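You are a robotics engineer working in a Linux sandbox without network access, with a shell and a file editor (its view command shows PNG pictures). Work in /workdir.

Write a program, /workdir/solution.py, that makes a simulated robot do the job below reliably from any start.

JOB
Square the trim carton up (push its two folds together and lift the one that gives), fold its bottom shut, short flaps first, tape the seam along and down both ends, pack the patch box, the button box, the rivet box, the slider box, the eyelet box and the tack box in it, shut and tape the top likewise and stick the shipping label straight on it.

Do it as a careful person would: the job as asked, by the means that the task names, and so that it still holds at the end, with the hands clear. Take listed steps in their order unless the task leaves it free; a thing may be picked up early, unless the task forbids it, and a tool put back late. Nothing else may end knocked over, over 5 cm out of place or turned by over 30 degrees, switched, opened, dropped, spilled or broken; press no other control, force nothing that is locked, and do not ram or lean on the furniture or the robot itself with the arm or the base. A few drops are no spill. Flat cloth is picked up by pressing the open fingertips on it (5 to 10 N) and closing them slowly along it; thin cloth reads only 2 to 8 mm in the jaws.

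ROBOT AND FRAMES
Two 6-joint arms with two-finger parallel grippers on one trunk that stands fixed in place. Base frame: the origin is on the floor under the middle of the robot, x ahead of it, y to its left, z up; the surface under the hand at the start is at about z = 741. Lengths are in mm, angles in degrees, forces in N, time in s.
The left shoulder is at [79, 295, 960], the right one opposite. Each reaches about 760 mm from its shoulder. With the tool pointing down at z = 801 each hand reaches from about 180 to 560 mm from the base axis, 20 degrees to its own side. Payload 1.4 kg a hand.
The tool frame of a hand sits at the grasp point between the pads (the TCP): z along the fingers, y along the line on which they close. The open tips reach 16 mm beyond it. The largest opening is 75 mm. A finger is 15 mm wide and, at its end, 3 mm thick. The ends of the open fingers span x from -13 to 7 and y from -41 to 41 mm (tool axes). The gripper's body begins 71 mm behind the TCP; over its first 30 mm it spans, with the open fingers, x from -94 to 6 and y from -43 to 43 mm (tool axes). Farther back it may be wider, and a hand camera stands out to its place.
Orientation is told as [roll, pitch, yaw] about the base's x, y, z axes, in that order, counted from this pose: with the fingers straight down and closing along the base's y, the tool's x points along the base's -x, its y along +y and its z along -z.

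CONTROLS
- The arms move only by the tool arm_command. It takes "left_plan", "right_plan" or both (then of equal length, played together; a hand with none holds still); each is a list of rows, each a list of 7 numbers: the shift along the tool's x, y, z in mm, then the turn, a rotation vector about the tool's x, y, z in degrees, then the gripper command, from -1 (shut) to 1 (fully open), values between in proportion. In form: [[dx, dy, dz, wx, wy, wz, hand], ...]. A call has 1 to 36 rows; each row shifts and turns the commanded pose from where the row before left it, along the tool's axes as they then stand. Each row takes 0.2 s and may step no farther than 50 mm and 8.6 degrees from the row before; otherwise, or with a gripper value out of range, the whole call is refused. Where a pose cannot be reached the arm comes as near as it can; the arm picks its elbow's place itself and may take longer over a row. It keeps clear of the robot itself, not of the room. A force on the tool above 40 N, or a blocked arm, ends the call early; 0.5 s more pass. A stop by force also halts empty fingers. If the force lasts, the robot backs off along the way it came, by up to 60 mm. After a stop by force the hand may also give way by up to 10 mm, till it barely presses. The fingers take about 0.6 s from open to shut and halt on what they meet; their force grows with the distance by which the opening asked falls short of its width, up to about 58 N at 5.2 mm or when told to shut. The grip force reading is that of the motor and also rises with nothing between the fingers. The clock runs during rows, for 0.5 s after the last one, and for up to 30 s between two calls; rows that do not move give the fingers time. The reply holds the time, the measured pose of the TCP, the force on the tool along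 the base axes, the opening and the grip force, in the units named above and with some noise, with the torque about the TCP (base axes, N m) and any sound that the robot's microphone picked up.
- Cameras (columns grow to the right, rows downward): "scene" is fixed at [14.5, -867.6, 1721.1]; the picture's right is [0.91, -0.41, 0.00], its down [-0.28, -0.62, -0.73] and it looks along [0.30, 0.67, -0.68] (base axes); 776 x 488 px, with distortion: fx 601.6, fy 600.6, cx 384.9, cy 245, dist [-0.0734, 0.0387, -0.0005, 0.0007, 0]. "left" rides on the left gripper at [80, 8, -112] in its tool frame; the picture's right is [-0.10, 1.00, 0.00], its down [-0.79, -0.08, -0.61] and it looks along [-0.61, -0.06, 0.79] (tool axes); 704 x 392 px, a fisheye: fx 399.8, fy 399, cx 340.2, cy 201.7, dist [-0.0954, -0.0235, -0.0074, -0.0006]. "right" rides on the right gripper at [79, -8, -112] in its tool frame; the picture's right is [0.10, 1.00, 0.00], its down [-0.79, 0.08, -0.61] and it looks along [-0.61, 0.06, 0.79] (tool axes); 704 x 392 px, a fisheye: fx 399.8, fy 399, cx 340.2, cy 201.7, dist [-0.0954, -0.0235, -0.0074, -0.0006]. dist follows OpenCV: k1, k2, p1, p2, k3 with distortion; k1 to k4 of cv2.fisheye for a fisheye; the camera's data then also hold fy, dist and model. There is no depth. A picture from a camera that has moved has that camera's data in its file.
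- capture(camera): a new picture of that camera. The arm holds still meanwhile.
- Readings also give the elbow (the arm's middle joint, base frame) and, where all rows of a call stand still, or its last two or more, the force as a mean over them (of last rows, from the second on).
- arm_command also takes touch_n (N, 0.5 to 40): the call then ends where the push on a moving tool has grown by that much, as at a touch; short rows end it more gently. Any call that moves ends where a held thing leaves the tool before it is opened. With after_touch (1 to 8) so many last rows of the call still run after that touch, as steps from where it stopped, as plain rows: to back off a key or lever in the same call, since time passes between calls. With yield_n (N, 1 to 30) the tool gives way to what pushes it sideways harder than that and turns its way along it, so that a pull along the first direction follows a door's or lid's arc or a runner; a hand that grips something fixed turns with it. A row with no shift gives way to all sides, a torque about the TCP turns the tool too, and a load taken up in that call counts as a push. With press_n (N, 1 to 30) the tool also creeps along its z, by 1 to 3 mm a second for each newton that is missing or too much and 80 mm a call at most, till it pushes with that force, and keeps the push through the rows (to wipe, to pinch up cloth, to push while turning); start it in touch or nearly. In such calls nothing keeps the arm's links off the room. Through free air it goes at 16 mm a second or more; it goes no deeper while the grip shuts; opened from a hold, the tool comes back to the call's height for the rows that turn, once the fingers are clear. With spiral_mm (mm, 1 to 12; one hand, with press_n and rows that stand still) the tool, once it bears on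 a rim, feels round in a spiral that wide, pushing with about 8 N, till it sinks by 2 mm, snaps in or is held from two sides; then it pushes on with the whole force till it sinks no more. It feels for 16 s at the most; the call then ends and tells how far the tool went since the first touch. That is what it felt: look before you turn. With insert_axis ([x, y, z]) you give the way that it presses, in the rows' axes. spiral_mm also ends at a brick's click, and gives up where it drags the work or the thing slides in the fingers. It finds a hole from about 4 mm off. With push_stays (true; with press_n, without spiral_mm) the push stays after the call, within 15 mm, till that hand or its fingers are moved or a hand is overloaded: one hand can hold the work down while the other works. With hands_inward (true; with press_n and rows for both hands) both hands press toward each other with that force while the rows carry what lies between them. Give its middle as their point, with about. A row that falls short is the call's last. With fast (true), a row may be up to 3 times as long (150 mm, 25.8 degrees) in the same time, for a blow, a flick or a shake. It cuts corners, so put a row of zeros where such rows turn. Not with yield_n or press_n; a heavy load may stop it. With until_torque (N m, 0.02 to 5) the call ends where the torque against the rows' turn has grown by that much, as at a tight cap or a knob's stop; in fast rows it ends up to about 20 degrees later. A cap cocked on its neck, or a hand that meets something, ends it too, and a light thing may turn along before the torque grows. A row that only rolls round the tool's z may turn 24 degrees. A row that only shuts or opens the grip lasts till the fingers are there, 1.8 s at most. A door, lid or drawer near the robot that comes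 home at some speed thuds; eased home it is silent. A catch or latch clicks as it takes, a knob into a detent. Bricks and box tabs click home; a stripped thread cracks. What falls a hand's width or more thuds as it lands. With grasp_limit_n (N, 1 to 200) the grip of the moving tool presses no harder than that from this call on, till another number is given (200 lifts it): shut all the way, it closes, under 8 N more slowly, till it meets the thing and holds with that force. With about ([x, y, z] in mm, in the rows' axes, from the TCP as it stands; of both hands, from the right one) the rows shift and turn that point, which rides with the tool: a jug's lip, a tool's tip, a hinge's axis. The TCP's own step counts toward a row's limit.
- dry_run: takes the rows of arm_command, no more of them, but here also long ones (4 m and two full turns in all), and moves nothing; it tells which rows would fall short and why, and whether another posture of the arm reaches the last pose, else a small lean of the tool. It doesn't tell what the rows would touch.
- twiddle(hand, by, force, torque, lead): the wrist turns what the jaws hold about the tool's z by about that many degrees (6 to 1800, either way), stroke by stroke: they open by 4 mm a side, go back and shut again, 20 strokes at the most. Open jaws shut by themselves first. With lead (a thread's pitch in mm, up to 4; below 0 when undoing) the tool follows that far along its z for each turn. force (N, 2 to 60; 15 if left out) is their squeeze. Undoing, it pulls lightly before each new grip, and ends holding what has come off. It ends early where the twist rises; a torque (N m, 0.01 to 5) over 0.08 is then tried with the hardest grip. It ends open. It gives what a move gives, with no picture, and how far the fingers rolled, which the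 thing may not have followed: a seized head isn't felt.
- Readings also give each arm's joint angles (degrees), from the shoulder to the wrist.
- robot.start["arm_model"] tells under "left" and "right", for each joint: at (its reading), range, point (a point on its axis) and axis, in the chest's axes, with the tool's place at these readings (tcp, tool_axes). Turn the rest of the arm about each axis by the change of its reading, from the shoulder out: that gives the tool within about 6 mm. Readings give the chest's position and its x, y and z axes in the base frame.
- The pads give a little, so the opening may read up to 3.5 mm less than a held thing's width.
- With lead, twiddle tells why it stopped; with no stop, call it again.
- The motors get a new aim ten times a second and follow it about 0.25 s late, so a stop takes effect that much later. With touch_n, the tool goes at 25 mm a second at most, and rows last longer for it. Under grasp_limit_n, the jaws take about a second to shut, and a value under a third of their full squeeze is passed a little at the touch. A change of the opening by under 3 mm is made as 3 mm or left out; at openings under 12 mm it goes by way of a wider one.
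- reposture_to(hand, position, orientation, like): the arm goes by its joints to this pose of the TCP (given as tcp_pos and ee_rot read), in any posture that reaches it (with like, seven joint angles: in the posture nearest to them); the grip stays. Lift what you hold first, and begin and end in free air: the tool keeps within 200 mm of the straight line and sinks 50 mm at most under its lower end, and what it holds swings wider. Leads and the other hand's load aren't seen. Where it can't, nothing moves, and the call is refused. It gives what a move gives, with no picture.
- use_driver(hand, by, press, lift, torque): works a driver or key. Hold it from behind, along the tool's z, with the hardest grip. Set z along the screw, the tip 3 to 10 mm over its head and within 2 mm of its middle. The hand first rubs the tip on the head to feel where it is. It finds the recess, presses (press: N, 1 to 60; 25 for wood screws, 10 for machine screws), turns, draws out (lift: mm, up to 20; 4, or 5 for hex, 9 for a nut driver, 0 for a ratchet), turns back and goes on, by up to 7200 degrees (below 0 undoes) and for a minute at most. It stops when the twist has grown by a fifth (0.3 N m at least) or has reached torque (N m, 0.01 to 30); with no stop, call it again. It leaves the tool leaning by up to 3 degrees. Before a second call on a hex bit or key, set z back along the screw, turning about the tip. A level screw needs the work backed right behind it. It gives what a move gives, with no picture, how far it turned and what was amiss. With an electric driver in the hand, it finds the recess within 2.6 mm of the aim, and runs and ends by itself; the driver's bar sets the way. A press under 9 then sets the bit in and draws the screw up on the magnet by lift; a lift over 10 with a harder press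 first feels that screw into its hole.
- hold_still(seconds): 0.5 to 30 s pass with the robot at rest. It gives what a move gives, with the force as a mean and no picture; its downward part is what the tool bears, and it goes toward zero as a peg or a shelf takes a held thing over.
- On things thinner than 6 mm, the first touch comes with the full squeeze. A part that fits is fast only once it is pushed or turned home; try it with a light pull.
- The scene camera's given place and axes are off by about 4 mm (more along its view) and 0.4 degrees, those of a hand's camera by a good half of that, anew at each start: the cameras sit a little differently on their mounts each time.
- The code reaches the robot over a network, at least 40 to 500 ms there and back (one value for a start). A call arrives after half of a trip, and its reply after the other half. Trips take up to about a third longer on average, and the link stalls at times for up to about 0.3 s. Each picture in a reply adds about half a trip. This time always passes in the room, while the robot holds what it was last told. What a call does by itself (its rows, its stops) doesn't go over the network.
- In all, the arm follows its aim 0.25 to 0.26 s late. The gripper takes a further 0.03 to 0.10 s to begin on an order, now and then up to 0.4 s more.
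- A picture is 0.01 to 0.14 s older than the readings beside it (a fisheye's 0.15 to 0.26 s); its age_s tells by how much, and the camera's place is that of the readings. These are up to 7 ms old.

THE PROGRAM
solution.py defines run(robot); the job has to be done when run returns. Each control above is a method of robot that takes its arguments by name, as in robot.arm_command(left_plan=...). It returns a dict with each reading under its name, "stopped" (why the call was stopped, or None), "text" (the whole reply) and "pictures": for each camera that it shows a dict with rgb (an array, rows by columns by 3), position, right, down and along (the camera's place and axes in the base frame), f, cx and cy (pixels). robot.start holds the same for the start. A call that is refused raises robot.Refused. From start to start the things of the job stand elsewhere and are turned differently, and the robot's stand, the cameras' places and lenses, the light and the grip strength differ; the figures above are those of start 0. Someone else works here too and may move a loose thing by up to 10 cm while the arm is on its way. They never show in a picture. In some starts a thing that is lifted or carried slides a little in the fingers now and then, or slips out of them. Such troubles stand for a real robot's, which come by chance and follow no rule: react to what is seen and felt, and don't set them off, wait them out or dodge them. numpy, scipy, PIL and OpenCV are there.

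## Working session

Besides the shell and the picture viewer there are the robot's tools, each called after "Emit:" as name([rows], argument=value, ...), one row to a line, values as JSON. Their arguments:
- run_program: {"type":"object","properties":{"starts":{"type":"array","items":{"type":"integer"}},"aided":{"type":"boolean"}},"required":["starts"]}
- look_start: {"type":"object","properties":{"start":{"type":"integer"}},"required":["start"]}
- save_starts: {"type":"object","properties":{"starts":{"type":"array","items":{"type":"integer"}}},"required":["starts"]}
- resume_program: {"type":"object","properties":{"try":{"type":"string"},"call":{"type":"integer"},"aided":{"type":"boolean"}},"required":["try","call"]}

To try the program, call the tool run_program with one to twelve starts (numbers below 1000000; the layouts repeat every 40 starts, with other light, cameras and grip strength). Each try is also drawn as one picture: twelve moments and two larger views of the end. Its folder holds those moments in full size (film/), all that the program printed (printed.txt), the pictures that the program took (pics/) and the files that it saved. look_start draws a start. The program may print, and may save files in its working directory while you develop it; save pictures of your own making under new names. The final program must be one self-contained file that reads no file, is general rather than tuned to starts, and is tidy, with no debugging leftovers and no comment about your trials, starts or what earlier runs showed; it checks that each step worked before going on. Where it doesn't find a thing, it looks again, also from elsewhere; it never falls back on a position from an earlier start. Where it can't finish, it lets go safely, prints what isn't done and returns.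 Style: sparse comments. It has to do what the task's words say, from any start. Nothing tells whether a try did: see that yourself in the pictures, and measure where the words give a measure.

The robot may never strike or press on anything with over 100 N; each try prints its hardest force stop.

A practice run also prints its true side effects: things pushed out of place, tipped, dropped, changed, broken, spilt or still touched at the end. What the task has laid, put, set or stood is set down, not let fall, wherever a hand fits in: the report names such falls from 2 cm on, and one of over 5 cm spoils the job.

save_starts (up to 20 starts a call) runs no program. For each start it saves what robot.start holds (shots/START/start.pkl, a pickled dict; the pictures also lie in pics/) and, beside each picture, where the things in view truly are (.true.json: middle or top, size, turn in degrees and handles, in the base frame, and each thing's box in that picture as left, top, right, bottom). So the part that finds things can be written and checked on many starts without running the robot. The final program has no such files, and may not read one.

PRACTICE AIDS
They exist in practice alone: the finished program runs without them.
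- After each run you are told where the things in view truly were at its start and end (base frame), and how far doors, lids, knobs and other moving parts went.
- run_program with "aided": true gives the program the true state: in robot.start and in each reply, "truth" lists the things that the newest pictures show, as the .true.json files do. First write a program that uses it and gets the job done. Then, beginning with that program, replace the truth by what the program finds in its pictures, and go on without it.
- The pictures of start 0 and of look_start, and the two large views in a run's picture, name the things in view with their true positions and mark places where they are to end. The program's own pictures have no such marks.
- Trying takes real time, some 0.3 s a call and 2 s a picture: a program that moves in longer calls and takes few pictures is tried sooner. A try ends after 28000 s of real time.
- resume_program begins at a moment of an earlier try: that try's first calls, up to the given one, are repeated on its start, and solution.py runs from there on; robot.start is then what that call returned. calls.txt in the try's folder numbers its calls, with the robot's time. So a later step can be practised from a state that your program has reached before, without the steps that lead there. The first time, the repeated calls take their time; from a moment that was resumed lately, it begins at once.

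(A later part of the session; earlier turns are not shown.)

```bash
cd /workdir && cat runs/098_start22/log.txt | cut -c1-170 | tr -d "'"
```

```text
#689 tip 296,-142,1048 pitch 65 head 51 w 28.2 (442,-306,815, in hand, 131,-217,196, -90.0, 0, [815.0, 816.0])
#691 tip 392,-304,827 pitch 46 head -0 w 28.2 (442,-306,815, in hand, -2,28,44, -90.0, 0, [815.0, 816.0])
#692 label (0, 46) 446,-308,814 -179 e -4,2,-1 0.7 tilt 0 sup 36,94,51
#694 tip 409,-309,813 pitch 46 head 1 w 28.2 (442,-306,815, in hand, 3,26,21, -90.0, 0, [815.0, 816.0])
#696 tip 412,-308,814 pitch 46 head 0 w 28.2 (442,-306,815, in hand, 2,22,20, -90.0, 0, [815.0, 816.0])
#698 tip 439,-310,815 pitch 45 head 1 w 28.2 (442,-306,815, in hand, 4,2,2, -90.0, 0, [815.0, 816.0])
#700 tip 438,-310,815 pitch 46 head 1 w 28.2 (442,-306,816, in hand, 4,4,2, -90.0, 0, [815.0, 816.0])
#702 tip 434,-310,813 pitch 47 head 1 w 16.2 (442,-306,816, in hand, 4,8,3, -90.0, 0, [815.0, 817.0])
#704 tip 432,-309,811 pitch 47 head 1 w 10.2 (442,-306,816, in hand, 2,11,3, -90.0, 0, [815.0, 818.0])
#706 tip 435,-309,814 pitch 46 head 1 w 4.2 (444,-306,820, in hand, 3,11,2, -90.0, 6, [815.0, 825.0])
#708 tip 435,-309,814 pitch 46 head 1 w 0.0 (442,-306,821, in hand, 3,10,0, -89.0, 1, [815.0, 826.0])
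#710 tip 410,-308,865 pitch 46 head 1 w 0.0 (415,-306,862, in hand, 2,2,5, -90.0, 35, [848.0, 876.0])
#712 tip 382,4,898 pitch 35 head 74 w 0.0 (381,13,895, in hand, 3,2,8, -16.0, 25, [883.0, 906.0])
#714 tip 382,9,877 pitch 35 head 75 w 0.0 (381,18,874, in hand, 3,3,9, -15.0, 26, [862.0, 885.0])
#716 tip 381,8,875 pitch 35 head 75 w 0.0 (380,17,871, in hand, 3,2,9, -15.0, 26, [860.0, 883.0])
#718 tip 376,1,847 pitch 36 head 75 w 0.0 (375,12,851, in hand, 4,9,7, -15.0, 3, [845.0, 856.0])
#720 tip 376,0,847 pitch 36 head 75 w 0.0 (375,12,851, in hand, 5,9,7, -15.0, 3, [845.0, 856.0])
#721 label 375,12,846 -104 e 0,0,-4 0.8 tilt 3 sup 23,86,98
#723 tip 376,0,847 pitch 36 head 75 w 0.0 (375,12,851, in hand, 5,9,7, -15.0, 3, [845.0, 856.0])
#725 tip 376,0,847 pitch 36 head 75 w 0.0 (375,12,851, in hand, 5,9,7, -15.0, 3, [845.0, 856.0])
#727 tip 376,0,847 pitch 36 head 75 w 0.0 (375,12,851, in hand, 4,9,7, -15.0, 3, [845.0, 856.0])
#729 tip 377,2,850 pitch 36 head 75 w 6.3 (375,12,852, in hand, 5,6,6, -15.0, 3, [845.0, 859.0])
#731 tip 373,-26,853 pitch 35 head 75 w 6.3 (375,12,847, in hand, 8,16,34, -15.0, 3, [845.0, 848.0])
#733 tip 361,-58,902 pitch 35 head 75 w 6.3 (375,12,846, in hand, 4,-4,90, -15.0, 0, [845.0, 846.0])
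#735 tip 361,-57,902 pitch 35 head 75 w 6.3 (375,12,846, in hand, 4,-5,90, -15.0, 0, [845.0, 846.0])
#737 tip 361,-57,902 pitch 35 head 75 w 6.3 (375,12,846, in hand, 4,-5,90, -15.0, 0, [845.0, 846.0])
#738 label 376,12,846 -104 e -1,1,0 1.5 tilt 0 sup 41,100,100
== 19 lay the label on: call 738, t=1391 (real 102)
```

```bash
cd /workdir/tmp && python3 - <<'E'
from ed import *
sub('src/i_label.py','label_grip(self.label, *how, off, up)','label_grip(self.label, *how, off + (how[1] - 25) / 7, up)')
E
cd ..; W=170 ./lg.sh 096 48 "== 8" | head -20; cd tmp; cat > b1.py <<'E'
from st import *
S=states('096_start48'); n=max(S); job=jobat('096_start48',n); a=job.arms
print(n,vars(job.table), {k:(I(b[0]),round(heading(b[1][:,0])),I(b[2])) for k,b in job.boxes.items()})
name='patch box'; box=job.boxes[name]; job.mind_boxes(name)
with a.supposing(OPEN):
    for axis in (1,0):
      for flip in (1,-1):
        for lean in (0,15,25,35,50):
            how=(axis,flip,lean,0); ps=approach(box_grip(box,*how)); qs=[a.kin['left'].rough(*p[:2]) for p in ps]
            print(how,'%.0f'%a.ease('left',ps),[q is not None and (I(q),nearest(a,'left',q,top=1)[0]) for q in qs[:2]])
E
python3 b1.py; grep -n "^BOXES\|^SLOTS" -A3 ../src/*.py | cut -c1-220
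```

```text
== 8 turn the carton over: call 339, t=759 (real 91)
#350 watch C 390,33,794 yaw -15 up 0,0,100 sh 92 fl 0,0,0,0|90,100,90,103 e 0,1,1 0.3 sh 0 fl -1,-1,0,0 sup 24,0,92
#353 patch box 308,396,755 128 h36 e -3,-1,-3 -0.0 tilt 0 sup 23,93,47
#353 button box 389,480,758 -1 h34 e 3,0,1 -0.8 tilt 0 sup 23,98,41 23,98,41
#357 patch box NONE sup 5,-1,48 5,-1,48
#357 TROUBLE the patch box is not where it was pack:2169>pick:1990>grasp:1971>see_box:1954
#362 watch C 389,30,794 yaw -15 up 0,0,100 sh 93 fl 0,0,0,0|90,100,90,103 e 0,-2,1 -0.1 sh 1 fl -1,-1,0,0 sup 24,-1,91
#377 search patch box
#377 patch box found 152,181,775 82 h68 e -288,111,17 -48.5 tilt 0 sup 18,72,110
#377 TROUBLE the patch box cannot be reached pack:2170
#380 watch C 390,31,794 yaw -14 up 0,0,100 sh 92 fl 0,0,0,0|90,100,90,103 e 1,-1,1 0.4 sh 0 fl -1,-1,0,0 sup 25,-1,93
#380 TROUBLE the patch box cannot be reached pack:2170
#383 watch C 390,31,794 yaw -15 up 0,0,100 sh 92 fl 0,0,0,0|90,100,90,103 e 0,-1,1 0.2 sh 0 fl -1,-1,0,0 sup 24,-1,92
#383 TROUBLE the patch box cannot be reached pack:2170
#386 watch C 390,31,794 yaw -15 up 0,0,100 sh 92 fl 0,0,0,0|90,100,90,103 e 0,-1,1 0.1 sh 0 fl -1,-1,0,0 sup 25,-1,92
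#386 TROUBLE the patch box cannot be reached pack:2170
#389 watch C 390,31,794 yaw -15 up 0,0,100 sh 92 fl 0,0,0,0|90,100,90,103 e 0,-1,1 0.1 sh 0 fl -1,-1,0,0 sup 25,-1,92
#389 TROUBLE the patch box cannot be reached pack:2170
#392 watch C 390,31,794 yaw -15 up 0,0,100 sh 92 fl 0,0,0,0|90,100,90,103 e 0,-1,1 0.2 sh 0 fl -1,-1,0,0 sup 25,-1,92
#392 TROUBLE the patch box cannot be reached pack:2170
392 {'near': np.float64(178.0), 'left': np.float64(512.0), 'right': np.float64(-782.0)} {'button box': ('389,480,758', -1, '32,22,17'), 'rivet box': ('505,340,756', 58, '30,21,15'), 'slider box': ('412,383,756', 90, '30,21,15'), 'eyelet box': ('278,303,755', 139, '28,20,14'), 'tack box': ('486,465,755', -60, '28,20,14'), 'patch box': ('152,181,775', 82, '25,18,34')}
(1, 1, 0, 0) -26 [('38,-16,161,35,90,120', (-12, 'fixed0-finger@104,196,865')), ('38,-29,146,63,90,120', (5, 'fixed0-finger@115,196,880'))]
(1, 1, 15, 0) -26 [('52,-6,152,44,101,135', (-12, 'fixed0-finger@101,179,865')), ('57,-14,137,69,100,140', (0, 'fixed0-finger@109,160,876'))]
(1, 1, 25, 0) -56 [('59,3,146,51,106,144', (-28, 'fixed0-cam@132,46,879')), ('65,-2,129,74,103,149', (-1, 'fixed0-finger@108,147,870'))]
(1, 1, 35, 0) -68 [('64,13,139,59,109,151', (-34, 'fixed0-cam@131,35,854')), ('71,11,121,80,106,157', (-1, 'fixed0-finger@106,136,862'))]
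(1, 1, 50, 0) -68 [('70,28,128,71,112,161', (-34, 'fixed0-cam@129,26,814')), ('76,30,108,90,107,165', (-34, 'fixed0-cam@120,-38,868'))]
(1, -1, 0, 0) -26 [('60,-2,150,32,90,-38', (-12, 'fixed0-finger@102,181,865')), ('60,-15,138,57,90,-38', (5, 'fixed0-finger@114,194,880'))]
(1, -1, 15, 0) -26 [('49,-15,159,26,79,-48', (-12, 'fixed0-finger@104,198,865')), ('43,-31,146,56,78,-55', (0, 'fixed0-finger@118,214,876'))]
(1, -1, 25, 0) -56 [('40,-21,164,24,69,-56', (-28, 'fixed0-cam@173,316,879')), ('25,-36,151,57,66,-72', (-1, 'fixed0-finger@119,227,870'))]
(1, -1, 35, 0) -65 [('28,-23,167,22,57,-67', (-32, 'fixed0-cam@174,328,854')), ('5,-32,153,61,55,-94', (-1, 'fixed0-finger@121,238,862'))]
(1, -1, 50, 0) -63 [('9,-12,168,23,40,-89', (-31, 'fixed0-cam@176,337,814')), ('-20,-10,152,67,48,-130', (-21, 'fixed0-cam@185,401,868'))]
(0, 1, 0, 0) -26 [('43,-2,150,32,90,34', (-12, 'fixed0-finger@167,230,865')), ('43,-14,137,57,90,34', (5, 'fixed0-finger@168,219,880'))]
(0, 1, 15, 0) -26 [('52,-15,159,25,100,43', (-12, 'fixed0-finger@150,232,865')), ('59,-32,147,55,101,49', (0, 'fixed0-finger@131,224,876'))]
(0, 1, 25, 0) -56 [('61,-23,165,22,110,50', (-28, 'fixed0-cam@18,201,879')), ('76,-38,152,56,113,65', (-1, 'fixed0-finger@119,226,870'))]
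(0, 1, 35, 0) -68 [('73,-26,169,20,121,60', (-34, 'fixed0-cam@6,203,854')), ('97,-37,155,61,125,88', (-1, 'fixed0-finger@107,228,862'))]
(0, 1, 50, 0) -68 [('93,-18,172,19,140,81', (-34, 'fixed0-cam@-3,204,814')), ('125,-14,155,67,133,128', (-34, 'fixed0-cam@-67,214,868'))]
(0, -1, 0, 0) -26 [('63,-17,161,36,90,-126', (-12, 'fixed0-finger@138,132,865')), ('63,-30,146,64,90,-126', (5, 'fixed0-finger@165,219,880'))]
(0, -1, 15, 0) -30 [('50,-6,152,45,80,-140', (-12, 'fixed0-finger@155,130,865')), ('45,-13,136,69,81,-144', (0, 'fixed0-finger@174,138,876'))]
(0, -1, 25, 0) -38 [('43,4,145,52,76,-148', (-12, 'fixed0-finger@166,128,862')), ('38,-1,128,74,78,-153', (-6, 'carton6-cam@323,156,956'))]
(0, -1, 35, 0) -48 [('39,14,138,60,73,-154', (-12, 'fixed0-finger@163,129,867')), ('33,12,120,80,76,-159', (-23, 'carton5-cam@347,152,924'))]
(0, -1, 50, 0) -52 [('34,29,126,72,71,-163', (-12, 'fixed0-finger@168,128,873')), ('29,31,106,91,75,-167', (-25, 'carton5-cam@372,149,868'))]
../src/b_shapes.py:7:BOXES = {"patch box": V(68, 50, 36), "button box": V(65, 45, 34), "rivet box": V(60, 42, 30),
../src/b_shapes.py-8-         "slider box": V(60, 42, 30), "eyelet box": V(55, 40, 28), "tack box": V(55, 40, 28)}
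../src/b_shapes.py-9-LABEL, FEEDER_TOP = V(76, 44), 815.0
../src/b_shapes.py-10-GUN_HEIGHT, ROLLER, HUB = 769.0, V(173, -36, 0), V(61, 26.5, 26)
--
../src/f_job.py:27:SLOTS = dict(zip(BOXES, ((-12, 0, 14), (7, 0, 4), (-15, 36, 8), (9, 34, 4), (-16, 66, 5), (10, 64, 4))))
../src/f_job.py-28-
../src/f_job.py-29-
../src/f_job.py-30-class Job:
```

```bash
cd /workdir && sed -n 1,416p src/d_see.py
```

```text
# ---------------------------------------------------------------- seeing

WOOD = V(150, 113, 72)
BINS = 12
# Hue, saturation and value ranges, in pictures that are balanced on the table's wood.
PAINTS = {"card": ((23, 39), (0.38, 2), (0, 2)), "wood": ((23, 39), (0.36, 0.68), (0.22, 2)), "tape": ((28, 38), (0.76, 2), (0.2, 2)),
          "white": ((-99, 399), (-1, 0.3), (0.5, 2)), "grey": ((-99, 399), (-1, 0.3), (0, 0.42)), "black": ((-99, 399), (-1, 0.7), (-1, 0.21)),
          "red": ((-15, 16), (0.5, 2), (0.1, 2)), "orange": ((18, 29), (0.74, 2), (0.15, 2)), "yellow": ((37, 54), (0.7, 2), (0.15, 2)),
          "green": ((62, 142), (0.33, 2), (0.08, 0.7)), "blue": ((186, 240), (0.3, 2), (0.05, 2)), "any": ((-99, 399), (-1, 2), (-1, 9))}
LAYER = {name: BINS + i for i, name in enumerate(PAINTS)}
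BOX_PAINT = dict(zip(BOXES, ("black", "blue", "orange", "red", "green", "yellow")))


def hsv(rgb):
    h, s, v = np.moveaxis(cv2.cvtColor(np.float32(rgb / 255), cv2.COLOR_RGB2HSV), -1, 0)
    return (h + 40) % 360 - 40, s, v


def white_balance(views):
    pixels = np.vstack([view.rgb[::4, ::4][finger_mask(view)[::4, ::4] > 0] for view in views])
    h, s, v = hsv(pixels[None])
    return WOOD / np.median(pixels[((h > 18) & (h < 48) & (s > 0.28) & (s < 0.72) & (v > 0.2))[0]], 0)


def blur(image, sigma):
    return cv2.GaussianBlur(image, (0, 0), sigma)


def edge_maps(rgb):
    """For each direction, how much a step or a dark line stands out from the texture around it."""
    light = blur(np.log(np.float32(rgb) + 14), 0.9)
    gy, gx = np.gradient(light, axis=(0, 1))
    (yy, _), (xy, xx) = map(np.gradient, np.gradient(blur(light.mean(2), 1.3)))
    y, x = np.mgrid[-5:6, -5:6]
    for angle in np.arange(BINS) * 180 / BINS:
        c, s = cos(angle), sin(angle)
        line = np.maximum(1 - np.abs(y * c - x * s), 0) * (np.hypot(x, y) < 5.7)
        line = np.float32(line / line.sum())
        step = cv2.filter2D(gy * c - gx * s, -1, line)
        ridge = cv2.filter2D(xx * s * s - 2 * xy * s * c + yy * c * c, -1, line)
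        response = np.maximum(np.sqrt((step * step) @ np.full(3, 1 / 3, np.float32)), 3 * ridge)
        yield response / (response + 0.006 + 1.5 * cv2.blur(np.minimum(response, 0.03), (21, 21)))


def atlases(view):
    """A picture's edge and colour maps, coarse (at half size) and fine; 128 stands for no evidence."""
    rgb = view.rgb * np.float32(view.gain)
    clear = cv2.erode(finger_mask(view), np.ones((3, 3)), borderValue=0)
    for *centre, radius in view.robot:
        ahead = (centre - view.p) @ view.R[:, 2]
        if ahead > radius:
            cv2.circle(clear, view.project(centre).astype(int).tolist(), int(1.2 * view.f[0] * radius / norm(centre - view.p)), 0, -1)
    coarse, fine = (np.empty((BINS + len(PAINTS), *clear[::k, ::k].shape), np.uint8) for k in (2, 1))

    def keep(layer, *maps):
        rough, fine[layer] = (128 + 127 * np.clip(values, -1, 1) * clear for values in maps)
        coarse[layer] = rough[::2, ::2]

    for layer, edges in enumerate(edge_maps(rgb)):
        spread = blur(cv2.dilate(edges, np.ones((5, 5))), 2)
        keep(layer, 2 * (spread - cv2.blur(spread, (31, 31))), 2 * (blur(cv2.dilate(edges, np.ones((3, 3))), 1) - cv2.blur(edges, (21, 21))) - 0.25)
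    channels = hsv(blur(rgb, 0.7))
    for name, ranges in PAINTS.items():
        within = [np.minimum(x - low, high - x) / soft for x, (low, high), soft in zip(channels, ranges, (3, 0.07, 0.05))]
        # Card looks like the table, so its colour can only speak against it.
        paint = np.clip(np.min(within, 0), -1, int(name != "card"))
        keep(LAYER[name], blur(paint, 2), paint)
    return coarse, fine


def evidence(view, level, local, layers):
    """What a picture's maps hold, from -1 to 1, at points given in the camera's frame."""
    if not hasattr(view, "maps"):
        view.maps = atlases(view)
    _, h, w = view.maps[level].shape
    u, v = np.moveaxis(view.local(local).astype(np.float32) / (2 - level), -1, 0)
    v = np.where((v >= 0) & (v <= h - 1) & (local[..., 2] > 0), v + np.float32(layers * h), np.float32(-9))
    return (cv2.remap(view.maps[level].reshape(-1, w), u, v, cv2.INTER_LINEAR, borderValue=128) - np.float32(128)) / 127


def hidden(eye, points, sheets):
    """Which points lie behind one of some flat rectangles."""
    centre, R, half = (np.array(a) for a in zip(*sheets))
    start, ends = np.einsum("bi,bij->bj", eye - centre, R)[:, None], (points - centre[:, None]) @ R
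    share = start[..., 2:] / (start[..., 2:] - ends[..., 2:] + 1e-9)
    inside = (np.abs(start + (ends - start) * share)[..., :2] < half[:, None, :2] + 1).all(2)
    return (inside & (start[..., 2] * ends[..., 2] < 0) & (np.abs(ends[..., 2]) > 1)).any(0)


def faces(box):
    centre, R, half = box
    return [block(centre + R[:, i] * half[i] * way, np.roll(half, 2 - i) * V(1, 1, 0), np.roll(R, 2 - i, 1)) for i in range(3) for way in (1, -1)]


class Shape:
    """What a thing should look like: points on its edges, points of a known paint, and the sheets that hide them."""

    def __init__(self, centre, R, spacing, sheets=(), source=None):
        self.centre, self.R, self.spacing, self.sheets, self.source = V(*centre), R, spacing, list(sheets), source
        self.rows = np.zeros((0, 8))

    def row(self, length):
        n = max(1, round(length / self.spacing))
        return (np.arange(n) + 0.5) / n * 2 - 1

    def dots(self, points, paint, weight=1.0, along=(0, 0, 0)):
        """Points of a paint, or with none, points on an edge that runs along."""
        rows = np.column_stack([points, np.broadcast_to(along, points.shape), np.tile([LAYER.get(paint, -1), weight], (len(points), 1))])
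        self.rows = np.vstack([self.rows, rows])

    def outline(self, sheet, weight=1.0, paint=None):
        centre, R, half = sheet
        for i, way in itertools.product((0, 1), (1, -1)):
            self.dots(centre + R[:, i] * half[i] * way + np.outer(self.row(2 * half[1 - i]), R[:, 1 - i] * half[1 - i]), paint, weight, R[:, 1 - i])

    def fill(self, sheet, paint, weight=1.0, wider=1.5):
        centre, R, half = sheet
        grid = np.array(list(itertools.product(*(self.row(2 * h / wider) * h for h in half[:2]))))
        self.dots(centre + grid @ R[:, :2].T, paint, weight)

    def moved(self, shift, angle):
        T, centre = rz(angle), self.centre + shift
        out = Shape(centre, T @ self.R, self.spacing, [(centre + T @ (c - self.centre), T @ R, half) for c, R, half in self.sheets], self.source)
        out.rows = np.column_stack([centre + (self.rows[:, :3] - self.centre) @ T.T, self.rows[:, 3:6] @ T.T, self.rows[:, 6:]])
        return out

    def probes(self, view):
        """The points that a picture can show, with the map to look each up in, and its weight."""
        rows = self.rows[~hidden(view.p, self.rows[:, :3], self.sheets)] if self.sheets else self.rows
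        uv = view.project(rows[:, :3])
        du, dv = (view.project(rows[:, :3] + rows[:, 3:6]) - uv).T
        edge, angle, weights = rows[:, 6] < 0, np.arctan2(dv, du), rows[:, 7].copy()
        # Points that crowd in the picture, as on edges that fall on each other, count as one.
        places = np.column_stack([uv / 10, np.cos(2 * angle) * 2 * edge, np.sin(2 * angle) * 2 * edge])
        for layer in np.unique(rows[:, 6]):
            alike = rows[:, 6] == layer
            weights[alike] /= np.maximum(1 - cdist(places[alike], places[alike]), 0).sum(1)
        return rows[:, :3], np.where(edge, np.round(angle / math.pi * BINS) % BINS, rows[:, 6]), weights

    def scores(self, views, level=1, shifts=((0, 0, 0),), turns=(0,)):
        """The evidence for the shape, turned about the upright (rows) and shifted (columns)."""
        total = np.zeros((len(turns), len(shifts)))
        for view in views:
            points, layers, weights = self.probes(view)
            moves = np.float32(shifts @ view.R)[:, None]
            for k, angle in enumerate(turns if len(points) else ()):
                local = np.float32(((points - self.centre) @ rz(angle).T + self.centre - view.p) @ view.R)
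                total[k] += evidence(view, level, local + moves, layers) @ weights
        return total

    def support(self, views):
        """The mean evidence for the edges in sight, that for the paints, and the share of all points that is in sight."""
        rows = [(evidence(view, 1, ((points - view.p) @ view.R)[None], layers)[0], layers >= BINS, weights,
                 evidence(view, 1, ((points - view.p) @ view.R)[None], LAYER["any"])[0] > 0.5)
                for view in views for points, layers, weights in [self.probes(view)]]
        found, paint, weights, seen = map(np.concatenate, zip(*rows))
        return *(found[k] @ weights[k] / (np.abs(weights[k]).sum() + 1e-9) for k in (seen & ~paint, seen & paint)), seen.sum() / len(self.rows)

    def settled(self, views, steps):
        """The score and the shape after small level moves toward more evidence; steps of over 2 mm go by the coarse maps."""
        shape, radius = self, np.linalg.norm(self.rows[:, :2] - self.centre[:2], axis=1).mean()
        for step in steps:
            shifts, turns = square(2, 1) * step, np.arange(-2, 3) * step * 45 / radius
            scores = shape.scores(views, int(step <= 2), shifts, turns)
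            i, j = np.unravel_index(scores.argmax(), scores.shape)
            shape = shape.moved(shifts[j], turns[i])
        return scores.max(), shape


def square(reach, step):
    steps = np.arange(-(reach // step), reach // step + 1) * step
    return np.array([(x, y, 0) for x in steps for y in steps], float)


def best(pairs):
    return max(pairs, key=lambda pair: pair[0])[1]


def locate(shapes, views, shifts, turns, count=6, steps=(2.5, 1.5, 0.7)):
    """Of several shapes, the one that fits best, moved to where it does."""
    peaks = []
    for shape in shapes:
        scores = shape.scores(views, 0, shifts, turns)
        top = scores.max(0)
        for _ in range(count):
            k = top.argmax()
            peaks.append((top[k], shape, shifts[k], turns[scores[:, k].argmax()]))
            top = np.where(np.linalg.norm(shifts - shifts[k], axis=1) < shape.spacing, -np.inf, top)
    peaks.sort(key=lambda peak: -peak[0])
    return best(shape.moved(shift, angle).settled(views, steps) for _, shape, shift, angle in peaks[:count])


def close_up(shapes, view, reach, turns):
    """Like locate, in one near picture; the thing's height is left free, as the hand's own may be a little off."""
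    ray = unit(shapes[0].centre - view.p)
    shape = locate([shape.moved(ray * far, 0) for shape in shapes for far in (-9, 0, 9)], [view], square(reach, 2.5), turns, 6, (2.1, 1))
    return best(shape.moved(ray * far, 0).settled([view], (1, 0.5)) for far in np.arange(-6, 7, 1.5))


def sure(shape, views, edges, paint, share=0.15):
    """Whether the pictures bear a fitted shape out."""
    found = shape.support(views)
    note("   support %s" % I(V(*found) * 100))
    return found[0] > edges and found[1] > paint and found[2] > share


def showing(views, point, screens=()):
    """The pictures that show a point, the nearest first."""
    views = [view for view in views if evidence(view, 0, ((point - view.p) @ view.R)[None, None], LAYER["any"]) > 0.3]
    return sorted((view for view in views if not screens or not hidden(view.p, point[None], screens)), key=lambda view: norm(view.p - point))


# ---------------------------------------------------------------- seeing the carton

def tape_band(carton, way=1, length=LONG):
    return block(carton.centre + carton.end * way * (HINGE[0] + 1.2), (length, 24, 0), carton.R)


def carton_shape(carton, spacing=8):
    panels = carton.panels()
    shape = Shape(carton.centre, carton.R, spacing, panels, carton)
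    for k, panel in enumerate(panels):
        outward = unit(panel[0] - carton.centre) * (k < 4 or carton.flaps[k - 4] > 80)
        shape.fill((panel[0] + outward * 2, *panel[1:]), "card", 1, 3)
        if k < 4 or carton.flaps[[0, 2] if k < 8 else [4, 6]].min() < 85:
            shape.outline(panel)
    for way, k in ((1, 0), (-1, 4)):
        if carton.flaps[[k, k + 2]].min() >= 85:
            shape.outline(tape_band(carton, way))
            shape.outline(block(carton.centre + carton.end * way * HINGE[0], (LONG, SHORT, 0), carton.R))
    return shape


def carton_of(shape, shear=None, flaps=None):
    old = shape.source
    return Carton(shape.centre, shape.R, old.shear if shear is None else shear, old.flaps if flaps is None else flaps).rested(shape.centre, shape.R)


def fit_carton(views, guess, loose=(), wide=False):
    """The evidence for the carton near a guess (with wide, far from it and tipped over too), and that carton; loose flaps may stand anyhow."""
    opening_up = abs(guess.end[2]) < 0.5 and guess.flaps.max() < 45
    guesses = [Carton(guess.centre, guess.R, shear, guess.flaps) for shear in ([2, *range(20, 101, 7)] if opening_up else [guess.shear])]
    if wide:
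        tipped = [guess.rested(guess.centre, turn(guess.seam, angle) @ guess.R) for angle in (90, -90) if guess.shear > 70]
        guesses = [carton.rested(carton.centre, rz(yaw) @ carton.R) for carton in guesses[::2] + tipped for yaw in range(-80, 81, 20)]
    shapes = [carton_shape(carton.rested(carton.centre, carton.R), 24 if wide else 16) for carton in guesses]
    shape = locate(shapes, views, square(170, 8) if wide else square(50, 5), np.arange(-10, 11, 4 if wide else 2.5), 8, (4, 2.5, 1.5, 0.7)[not wide:])
    shape = carton_shape(carton_of(shape))
    for rough in (True, False):
        for i in loose:
            most = 120 if i % 2 else 90
            angles = np.arange(-9, most + 1, 3) if rough else np.minimum(shape.source.flaps[i] + np.arange(-3, 4), most)
            options = [carton_shape(carton_of(shape, flaps=np.where(np.arange(8) == i, angle, shape.source.flaps))) for angle in angles]
            shape = best((option.scores(views).max() - 0.1 * min(abs(option.source.flaps[i] - guess.flaps[i]), 25), option) for option in options)
        shears = np.maximum(shape.source.shear + np.arange(-3, 4) * (2 if rough else 0.7), 2) if shape.source.shear > 2 else [2]
        shape = best(carton_shape(carton_of(shape, shear)).settled(views, (2, 1) if rough else (0.5,)) for shear in shears)
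    edges, paint, share = shape.support(views)
    note("   support %s" % I(V(edges, paint, share) * 100))
    return (edges - 0.02 * wide) * (paint > -0.3 and share > 0.15), carton_of(shape)


def bare_end(view, carton, out):
    """The share of an end wall's middle that is seen to lack tape, which is richer in colour than the card beside it."""
    points = np.array([[carton.top() + out * (LONG + BOARD) - EZ * down + carton.across * aside for aside in (-42, -12, -5, 5, 12, 42)]
                       for down in (14, 24, 34, 44)])
    rich = hsv(view.sample(points, blur(view.rgb, 1.5)) * view.gain)[1]
    seen = (evidence(view, 1, (points - view.p) @ view.R, LAYER["any"]) > 0.5).all(1)
    note("   support %s" % I(100 * (np.median(rich[:, 1:-1], 1) - rich[:, [0, -1]].min(1)) * seen))
    return (np.median(rich[:, 1:-1], 1) - rich[:, [0, -1]].min(1) < 0.1)[seen].sum() / max(1, seen.sum())


def find_flat_carton(views):
    near = sorted(views, key=lambda view: -len([p for p in square(150, 75) + V(420, -50, TABLE) if showing([view], p)]))[:6]
    flat = Carton(V(0, 0, 0), lying(0), 2).rested((420, -50), lying(0))
    shapes = [carton_shape(flat, 25).moved(0, yaw) for yaw in range(-48, 49, 16)]
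    shape = locate(shapes, near, square(200, 8), (-6, -2, 2, 6), 8, (3, 2))
    shape = carton_shape(carton_of(shape)).settled(views, (1.5, 0.7))[1]
    return carton_of(shape) if sure(shape, views, 0.1, -0.2) else None


# ---------------------------------------------------------------- seeing the other things

def painted(views, paint, spots, radius=0):
    """Roughly the share of the pictures that show a paint on the near side of each spot; steep views count most."""
    found, seen = 0, 0.05
    for view in views:
        away = (spots - view.p) * V(1, 1, 0)
        local = np.float32((spots - view.p - radius * away / (np.linalg.norm(away, axis=-1, keepdims=True) + 30)) @ view.R)
        weight = (view.p[2] - spots[..., 2]) ** 2 / (local * local).sum(-1)
        found += weight * np.maximum(evidence(view, 0, local, LAYER[paint]), 0)
        seen += weight * evidence(view, 0, local, LAYER["any"])
    return np.float32(found / seen)


def level_grid(z, step=5):
    return np.stack(np.broadcast_arrays(np.arange(150, 901, step)[:, None], np.arange(-950, 801, step), z), -1)


def blobs(views, paint, z, size, table, count=4, radius=0):
    """The likeliest places of a patch of paint, about size across, at a height over the table."""
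    spots = level_grid(z)
    share = painted(views, paint, spots, radius)
    heat = (blur(share, size / 18) - 0.8 * blur(share, size / 6)) * table.under(spots, 20)
    peaks = np.argwhere((heat == cv2.dilate(heat, np.ones((7, 7)))) & (heat > 0.02))
    return [spots[i, j] for i, j in sorted(peaks, key=lambda k: -heat[k[0], k[1]])[:count]]


def search(views, spots, fit, screens=()):
    """The best of the shapes that a function fits about some spots; or None."""
    fits = []
    for spot in spots:
        near = showing(views, spot, screens)[:6]
        if near:
            shape = fit(near, spot).settled(near, (1, 0.5))[1]
            edges, paint, share = shape.support(near)
            fits.append(((edges + 0.3 * paint) * min(share / 2 + 0.3, 1), (shape, near)))
    return best(fits)[0] if fits and (sure(*best(fits), 0.08, 0, 0.3) or sure(*best(fits), 0.04, 0.25, 1.5)) else None


def box_shape(name, place, R, spacing=5):
    """R's last column points out of the label; the long sides bear print."""
    half = BOXES[name] / 2
    centre = V(*place[:2], TABLE + np.abs(R[2]) @ half)
    sheets, label = faces(block(centre, half, R)), block(centre + R[:, 2] * half[2], half * V(0.88, 0.8, 0), R)
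    shape = Shape(centre, R, spacing, sheets)
    for k, sheet in enumerate(sheets):
        shape.outline(sheet, 0.6)
        if k != 4:
            shape.fill(sheet, BOX_PAINT[name], 0.3 if k in (2, 3) else 0.6)
    shape.outline(label)
    shape.fill(label, "white", 0.3)
    shape.outline(block(label[0], half * V(0.94, 0.9, 0), R), 0.3, BOX_PAINT[name])
    return shape


def box_of(name, shape):
    """The block, with its longer level side first, that a fitted box fills."""
    up = np.abs(shape.R[2]).argmax()
    order = [i for i in range(3) if i != up] + [up]
    return block(shape.centre, BOXES[name][order] / 2, rz(heading(shape.R[:, order[0]])))


def box_about(name, tipped, views, spot):
    tilts = (np.eye(3), turn(EX, 180), turn(EX, 90), turn(EX, -90), turn(EY, 90), turn(EY, -90))[:6 if tipped else 1]
    shapes = [shape.moved(0, yaw) for shape in [box_shape(name, spot, R, 8) for R in tilts] for yaw in range(0, 180, 15)]
    shape = locate(shapes, views, square(28, 4), (0,))
    return box_shape(name, shape.centre, shape.R)


def fit_box(view, name, guess, share=0.25):
    """The box near a guess, however it lies; or None."""
    shape = close_up([box_shape(name, guess[0], rz(yaw) @ guess[1]) for yaw in (-15, 0, 15)], view, 20, (-5, 0, 5))
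    if shape.support([view])[1] < 0.7:
        shape = close_up([shape, box_about(name, True, [view], guess[0])], view, 5, (-2, 0, 2))
    centre, R, half = box_of(name, shape)
    return (centre, R if R[:, 0] @ guess[1][:, 0] > 0 else R @ rz(180), half) if sure(shape, [view], 0.1, 0.2, share) or sure(shape, [view], 0.03, 0.6, share) else None


def find_box(views, name, table, others, tipped):
    """A box anywhere on the table but at the blocks of other things."""
    spots = [spot for spot in blobs(views, BOX_PAINT[name], TABLE + 16, 55, table, 9, 30) if distance([spot], others) > 8]
    shape = search(views, spots[:4], partial(box_about, name, tipped), others)
    return shape and box_of(name, shape)


def in_carton(views, name, carton):
    """Whether a box's colour shows through the mouth of the open carton."""
    mouth = carton.top() + EZ * 30 + (square(100, 2) * V(1, 0.7, 0)).reshape(101, 101, 3) @ carton.R.T
    seen = [(evidence(view, 1, (mouth - view.p) @ view.R, LAYER[BOX_PAINT[name]]) > 0.3).sum() for view in views]
    note("   %s in the carton: %s" % (name, seen))
    return max(seen) > 6


def gun_shape(origin, R, spacing=6):
    handle = block(origin + R @ V(-60, 0, 1), (65, 10.3, 12), R)
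    shape = Shape(origin, R, spacing, faces(handle))
    for sheet in faces(handle):
        shape.fill(sheet, "red", 0.4)
        shape.outline(sheet, 0.7)
    hub = origin + R @ HUB
    spokes = np.array([R @ V(cos(a), sin(a), 0) for a in np.arange(0, 360, 1.3 * spacing)])
    for radius, paint, weight in ((18, "red", 0.2), (31, "red", 0.4), (35.5, None, 1), (46, "tape", 0.4), (52.5, None, 0.7)):
        shape.dots(hub + spokes * radius, paint, weight, np.cross(EZ, spokes))
    return shape


def fit_gun(view, guess):
    shape = locate([gun_shape(guess[0], rz(yaw) @ guess[1]) for yaw in (-12, 0, 12)], [view], square(27, 3), (-4, 0, 4), 6, (2.1, 1, 0.5))
    return (shape.centre, shape.R) if sure(shape, [view], 0.18, 0.12, 0.1) else None


def gun_about(views, spot):
    shapes = [gun_shape(V(*spot[:2], GUN_HEIGHT) - rz(yaw) @ HUB * V(1, 1, 0), rz(yaw), 12) for yaw in range(0, 360, 8)]
    shape = locate(shapes, views, square(45, 5), (0,), 6, (4, 2.5, 1.5))
    return gun_shape(shape.centre, shape.R)


def find_gun(views, table):
    shape = search(views, blobs(views, "tape", GUN_HEIGHT + 10, 130, table), gun_about)
    return shape and (shape.centre, shape.R)


def label_shape(centre, R, feeder, spacing=5):
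    sheet = block(centre - EZ * 2.5 * feeder, (LABEL[1] / 2, LABEL[0] / 2, 0), R)
    body = faces(block(centre + R @ V(-62, 0, -40), (57, 57, 34), R)) if feeder else []
    shape = Shape(centre, R, spacing, body + [sheet])
    shape.outline(sheet)
    shape.outline(block(sheet[0], sheet[2] - 3, R), 0.5, "white")
    for face in body:
        shape.outline(face, 0.25)
        shape.fill(face, "grey", 0.4, 3)
    return shape
```

```bash
cd /workdir && sed -n 1,175p src/f_job.py; ls runs/096_start48/ | grep see_3
```

```text
# ---------------------------------------------------------------- the job

# Joint angles, left and right, that show the table from many sides and tell the arms' errors apart.
LOOKS = (((2, -1, 94, 75, 90, 2), (46, 2, 116, 31, 116, 22)), ((6, 29, 59, 77, 79, -35), (39, 29, 78, 53, 109, 11)),
         ((5, 40, 67, 75, 84, -85), (48, 1, 121, 12, 109, -11)), ((-14, 17, 134, -49, 57, -55), (6, 14, 129, 17, 25, 79)),
         ((-15, 16, 112, 63, 37, -49), (8, 35, 83, 46, 52, -64)), ((46, 32, 86, 61, 132, 66), (-16, 29, 123, -42, 33, 80)),
         ((33, 2, 128, 11, 111, 47), (-15, 14, 119, 6, 56, -57)), ((45, 13, 104, 2, 133, -23), (1, 12, 85, 64, 103, 31)),
         ((41, 11, 109, 46, 127, -95), (-34, 8, 84, 75, 89, -3)), ((34, -11, 96, 71, 83, -16), (34, -11, 96, 71, 83, -16)))
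SEARCH = ((-13, -12, 108, 74, 101, 26), (-19, 28, 70, 80, 91, 95), (5, -4, 95, 78, 90, 0), (-17, 12, 75, 75, 81, -71),
          (-17, 4, 82, 67, 115, -100), (20, 12, 85, 73, 112, -62), (34, -11, 96, 71, 83, -16))
WATCH, ASIDE = (V(*LOOKS[-1][0]), V(15, -25, 80, 78, 95, -50)), V(-25, -5, 92, 70, 90, 0)
GUN = "tape gun"

# Angle, radius, lean, jaw gap, torque and slope of the push, as the fingertips follow a flap.
# A finger only grips while it lies within some 40 degrees of the card, hence the small leans at first.
BRACE = (0, -8, 33, 75)
SHORT_FOLD = ((0, 62, 30, 75, 60, 75), (15, 62, 22, 75, 220, 60), (28, 61, 11, 75, 300, 47), (40, 60, 2, 75, 330, 37), (58, 58, 16, 75, 360, 22),
              (75, 58, 26, 75, 380, 10), (90, 60, 30, 75, 400, 0), (105, 60, 28, 73, 420, 0), (120, 60, 26, 62, 440, 0),
              (135, 60, 24, 50, 400, 0), (146, 60, 20, 40, 260, 0), (158, 60, 12, 28, 140, 0))
LONG_FOLD = ((0, 66, 32, 75, 80, 75), (10, 66, 28, 75, 240, 70), (20, 66, 20, 75, 360, 62), (30, 66, 20, 75, 430, 54), (42, 64, 25, 75, 470, 44),
             (53, 62, 28, 75, 480, 34), (64, 61, 30, 75, 480, 24), (76, 60, 31, 75, 480, 14), (90, 60, 30, 75, 520, 2))

# Across the seam and height of each box's inner lower edge, and its roll while it is set down.
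# Two stacks in the middle leave the short flaps room to be bent in.
SLOTS = dict(zip(BOXES, ((-12, 0, 14), (7, 0, 4), (-15, 36, 8), (9, 34, 4), (-16, 66, 5), (10, 64, 4))))


class Job:
    def __init__(self, robot):
        self.arms = Arms(robot)
        self.carton = self.table = self.label = self.gun = self.gun_home = self.gun_held = None
        self.boxes, self.taken_at = {}, {}
        self.handled, self.loose, self.work_edge, self.strips = None, (), 300, 0
        self.lost_over_carton = self.taped = self.label_tried = False

    # ------------------------------------------------------------ looking

    def survey(self):
        arms, views = self.arms, []
        arms.room.update(unknown=[block((500, 0, 760), (350, 700, 75))], leaflet=[block((760, 0, 860), (140, 400, 140))])
        for left, right in LOOKS:
            arms.travel(left=V(*left), right=V(*right), grip=OPEN, still=2, margin=20)
            views += [arms.picture(s) for s in SIDES]
        arms.correct(fit_errors(arms.nominal, views))
        arms.gain = {s: white_balance([view for view in views if view.side == s]) for s in SIDES}
        for view in views:
            view.gain, (view.p, view.R) = arms.gain[view.side], camera_pose(arms.nominal[view.side], view, arms.error[view.side])
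        note("survey", keep=("survey", views))
        self.table = Table(views)
        arms.room["leaflet"] = [find_leaflet(views) or arms.room["leaflet"][0]]
        self.label = self.look_for("label", partial(find_label, table=self.table), "right", views)
        arms.room["feeder"] = feeder_blocks(self.label)
        self.look_for_gun(views)
        for name in BOXES:
            self.look_for_box(name, views)
        self.expect(self.look_for("carton", find_flat_carton, "right", views))
        del arms.room["unknown"]
        note("found", self, check=views)

    def look_for(self, name, find, first, views=()):
        """Finds a thing in some pictures, or else in more that one hand and then the other takes of the table."""
        views = list(views)
        found = views and find(views)
        for s in (first, OTHER[first]):
            if not found:
                self.park(OTHER[s])
                for joints in SEARCH:
                    self.arms.travel(grip=OPEN, still=2, **{s: V(*joints)})
                    views.append(self.arms.picture(s))
                note("search %s" % name, keep=("search", views, name))
                found = find(views)
        if not found:
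            raise Failed("the %s is not to be seen" % name)
        return found

    def expect(self, carton):
        self.carton = carton
        self.arms.room["carton"] = carton.panels()

    def watch(self, looks=1):
        """Looks at the carton from above and takes over where and how it stands."""
        views, fit = [], (0, None)
        for k, joints in enumerate(WATCH, 1):
            if fit[0] < 0.19:
                self.arms.travel(grip=OPEN, still=2, left=joints, right=joints)
                views += [self.arms.picture(s) for s in SIDES]
                fit = fit_carton(views, self.carton, self.loose) if k >= looks else fit
        if fit[0] < 0.19:
            fit = max(fit, fit_carton(views, self.carton, self.loose, wide=True), key=lambda fit: fit[0])
        evident, carton = fit
        note("watch", keep=("carton", views, self.carton, self.loose), found=carton)
        if evident < 0.1:
            raise Failed("the carton is not to be seen")
        self.expect(carton)
        return carton

    def park(self, s):
        if np.abs(self.arms.aim(s) - PARK).max() > 5:
            self.arms.travel(**{s: PARK})

    def put_back(self, s):
        """Sets what a hand holds down where it was taken."""
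        arms = self.arms
        for away in (V(15, 0, 70), V(45, 0, 30), V(-30, 0, 40)):
            with suppress(Failed):
                arms.go(step=15, **{s: (arms.pose(s)[0] + away, arms.pose(s)[1])})
            with suppress(Failed):
                arms.travel(speed=0.7, **{s: raised(self.taken_at[s], 45)})
                arms.release(s)
                arms.go(step=12, **{s: raised(self.taken_at[s], 2)})
            if arms.holds[s] is None:
                return
        raise Failed("a held thing cannot be set down")

    def let_go(self):
        """Puts back what the hands hold, opens them and draws back those that are down among the things."""
        arms = self.arms
        if self.carton:
            self.expect(self.carton)
        for s in sorted(SIDES, key=lambda s: arms.holds[s] is not None):
            if arms.holds[s] is not None:
                self.put_back(s)
            arms.release(s)
            if arms.clearance({side: arms.aim(side) for side in SIDES}, [s]) < 15 or arms.point(s, TIP)[2] < TABLE + 90:
                arms.go(rows=3, **{s: (*arms.pose(s), max(arms.grip[s], opening(arms.width(s) + 15)))})
                arms.go(step=15, **{s: arms.first_in_reach(s, back(arms.pose(s), 55), raised(arms.pose(s), 55), arms.pose(s))})

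    def recover(self):
        """After a mishap: frees the hands, and looks again at the carton and at what was being handled."""
        if self.handled in BOXES and self.carton.end[2] > 0.5:
            self.lost_over_carton |= distance([V(*self.arms.pose("left")[0][:2], TABLE + 50)], [self.carton.body()]) < 10
        self.let_go()
        if "unknown" in self.arms.room:
            return
        self.watch(2 if self.loose else 1)
        if self.handled == GUN:
            self.look_for_gun()
        elif self.handled:
            self.look_for_box(self.handled)
        self.handled = None

    # ------------------------------------------------------------ squaring and moving the carton

    def squaring_room(self, carton, *without):
        """The room for squaring the carton where it lies, and the pitch that keeps the right hand off the feeder."""
        arms = self.arms
        outline = np.array([carton.centre + carton.seam * u + carton.end * v for u in range(-208, 209, 52) for v in (-135, 0, 135)])
        with arms.supposing(OPEN, "carton", "table", *without):
            room = min(distance(outline, sum(arms.room.values(), [])), arms.ease("left", Squaring(carton).key_poses("left")), 22)
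            right, pitch = arms.easiest("right", ((pitch, Squaring(carton, pitch).key_poses("right")) for pitch in range(0, -43, -6)), min(room, 14))
        return min(room, right), pitch or 0

    def squaring_place(self, *without):
        def merit(carton):
            (room, pitch), (x, y, _) = self.squaring_room(carton, *without), carton.centre
            return room + pitch / 5 - abs(carton.yaw) / 2 - abs(x - 400) / 20 - max((y + 100) / 10, (-100 - y) / 30)

        places = [(x, y) for x in range(400, 309, -15) for y in range(-140, -19, 15) if x == 400 or x - 70 > self.table.near]
        return max((self.carton.rested(place, lying(yaw)) for place in places for yaw in (0, 5, -5)), key=merit)

    def centre_flat_carton(self):
        """Sees to it that the flat carton lies where both hands get at its folds; tells whether it does."""
        goal = self.squaring_place()
        enough = min(14, self.squaring_room(goal)[0] - 3)
        for drags in range(5):
            carton, room = self.carton, self.squaring_room(self.carton)[0]
            note("flat carton from %s %.0f room %s to %s %.0f room %s" % (I(carton.centre), carton.yaw, I(self.squaring_room(carton)), I(goal.centre), goal.yaw, I(self.squaring_room(goal))))
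            if abs(carton.yaw) < 10 and carton.centre[0] < 425 and room > enough - 3 * drags:
                return True
            self.drag(goal)
        return False

    def drag(self, goal):
see_300_gun.pkl
see_303_carton.pkl
see_305_end.pkl
see_314_carton.pkl
see_322_carton.pkl
see_330_carton.pkl
see_339_carton.pkl
see_350_carton.pkl
see_353_box.pkl
see_357_box.pkl
see_362_carton.pkl
see_377_search.pkl
see_380_carton.pkl
see_383_carton.pkl
see_386_carton.pkl
see_389_carton.pkl
see_392_carton.pkl
```

```bash
cd /workdir/tmp && cat > b2.py <<'E'
from st import *
import lib
job=jobat('096_start48',362)
k,vs,args=load(path('096:48:377','search')); name=args[0]
room=job.arms.room
others = room["leaflet"] + room["feeder"] + [(centre, R, half + 35) for centre, R, half in room["gun"]]+[job.carton.body(), *job.carton.panels()]
spots=blobs(vs, BOX_PAINT[name], TABLE + 16, 55, job.table, 9, 30)
print([ (I(s), int(distance([s],others))) for s in spots])
for spot in spots:
    near=showing(vs,spot,others)[:6]
    if near:
        shape=box_about(name,True,near,spot).settled(near,(1,.5))[1]; print(I(spot),len(near),I(shape.centre),I(V(*shape.support(near))*100))
ims=[]
for v in vs:
    im=v.rgb.copy()
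    for s in spots:
        if (s-v.p)@v.R[:,2]>0: cv2.circle(im,v.project(s).astype(int).tolist(),6,(0,255,255),1)
    ims.append(cv2.resize(im,None,fx=.66,fy=.66,interpolation=cv2.INTER_AREA))
save('m.png',ims,3,0.8)
E
python3 b2.py
```

```text
[('540,-470,757', 0), ('495,-475,757', 0), ('215,-40,757', 62), ('160,170,757', 168), ('210,70,757', 94), ('310,445,757', 273), ('745,530,757', 353), ('565,530,757', 371), ('215,-155,757', 105)]
215,-40,757 3 237,-23,766 -3,7,129
160,170,757 2 152,181,775 18,72,110
210,70,757 1 206,86,766 10,31,52
310,445,757 2 306,448,759 30,49,90
745,530,757 2 710,548,759 1,-7,109
565,530,757 4 566,549,759 -1,-1,232
215,-155,757 2 222,-149,766 -6,-9,96
```

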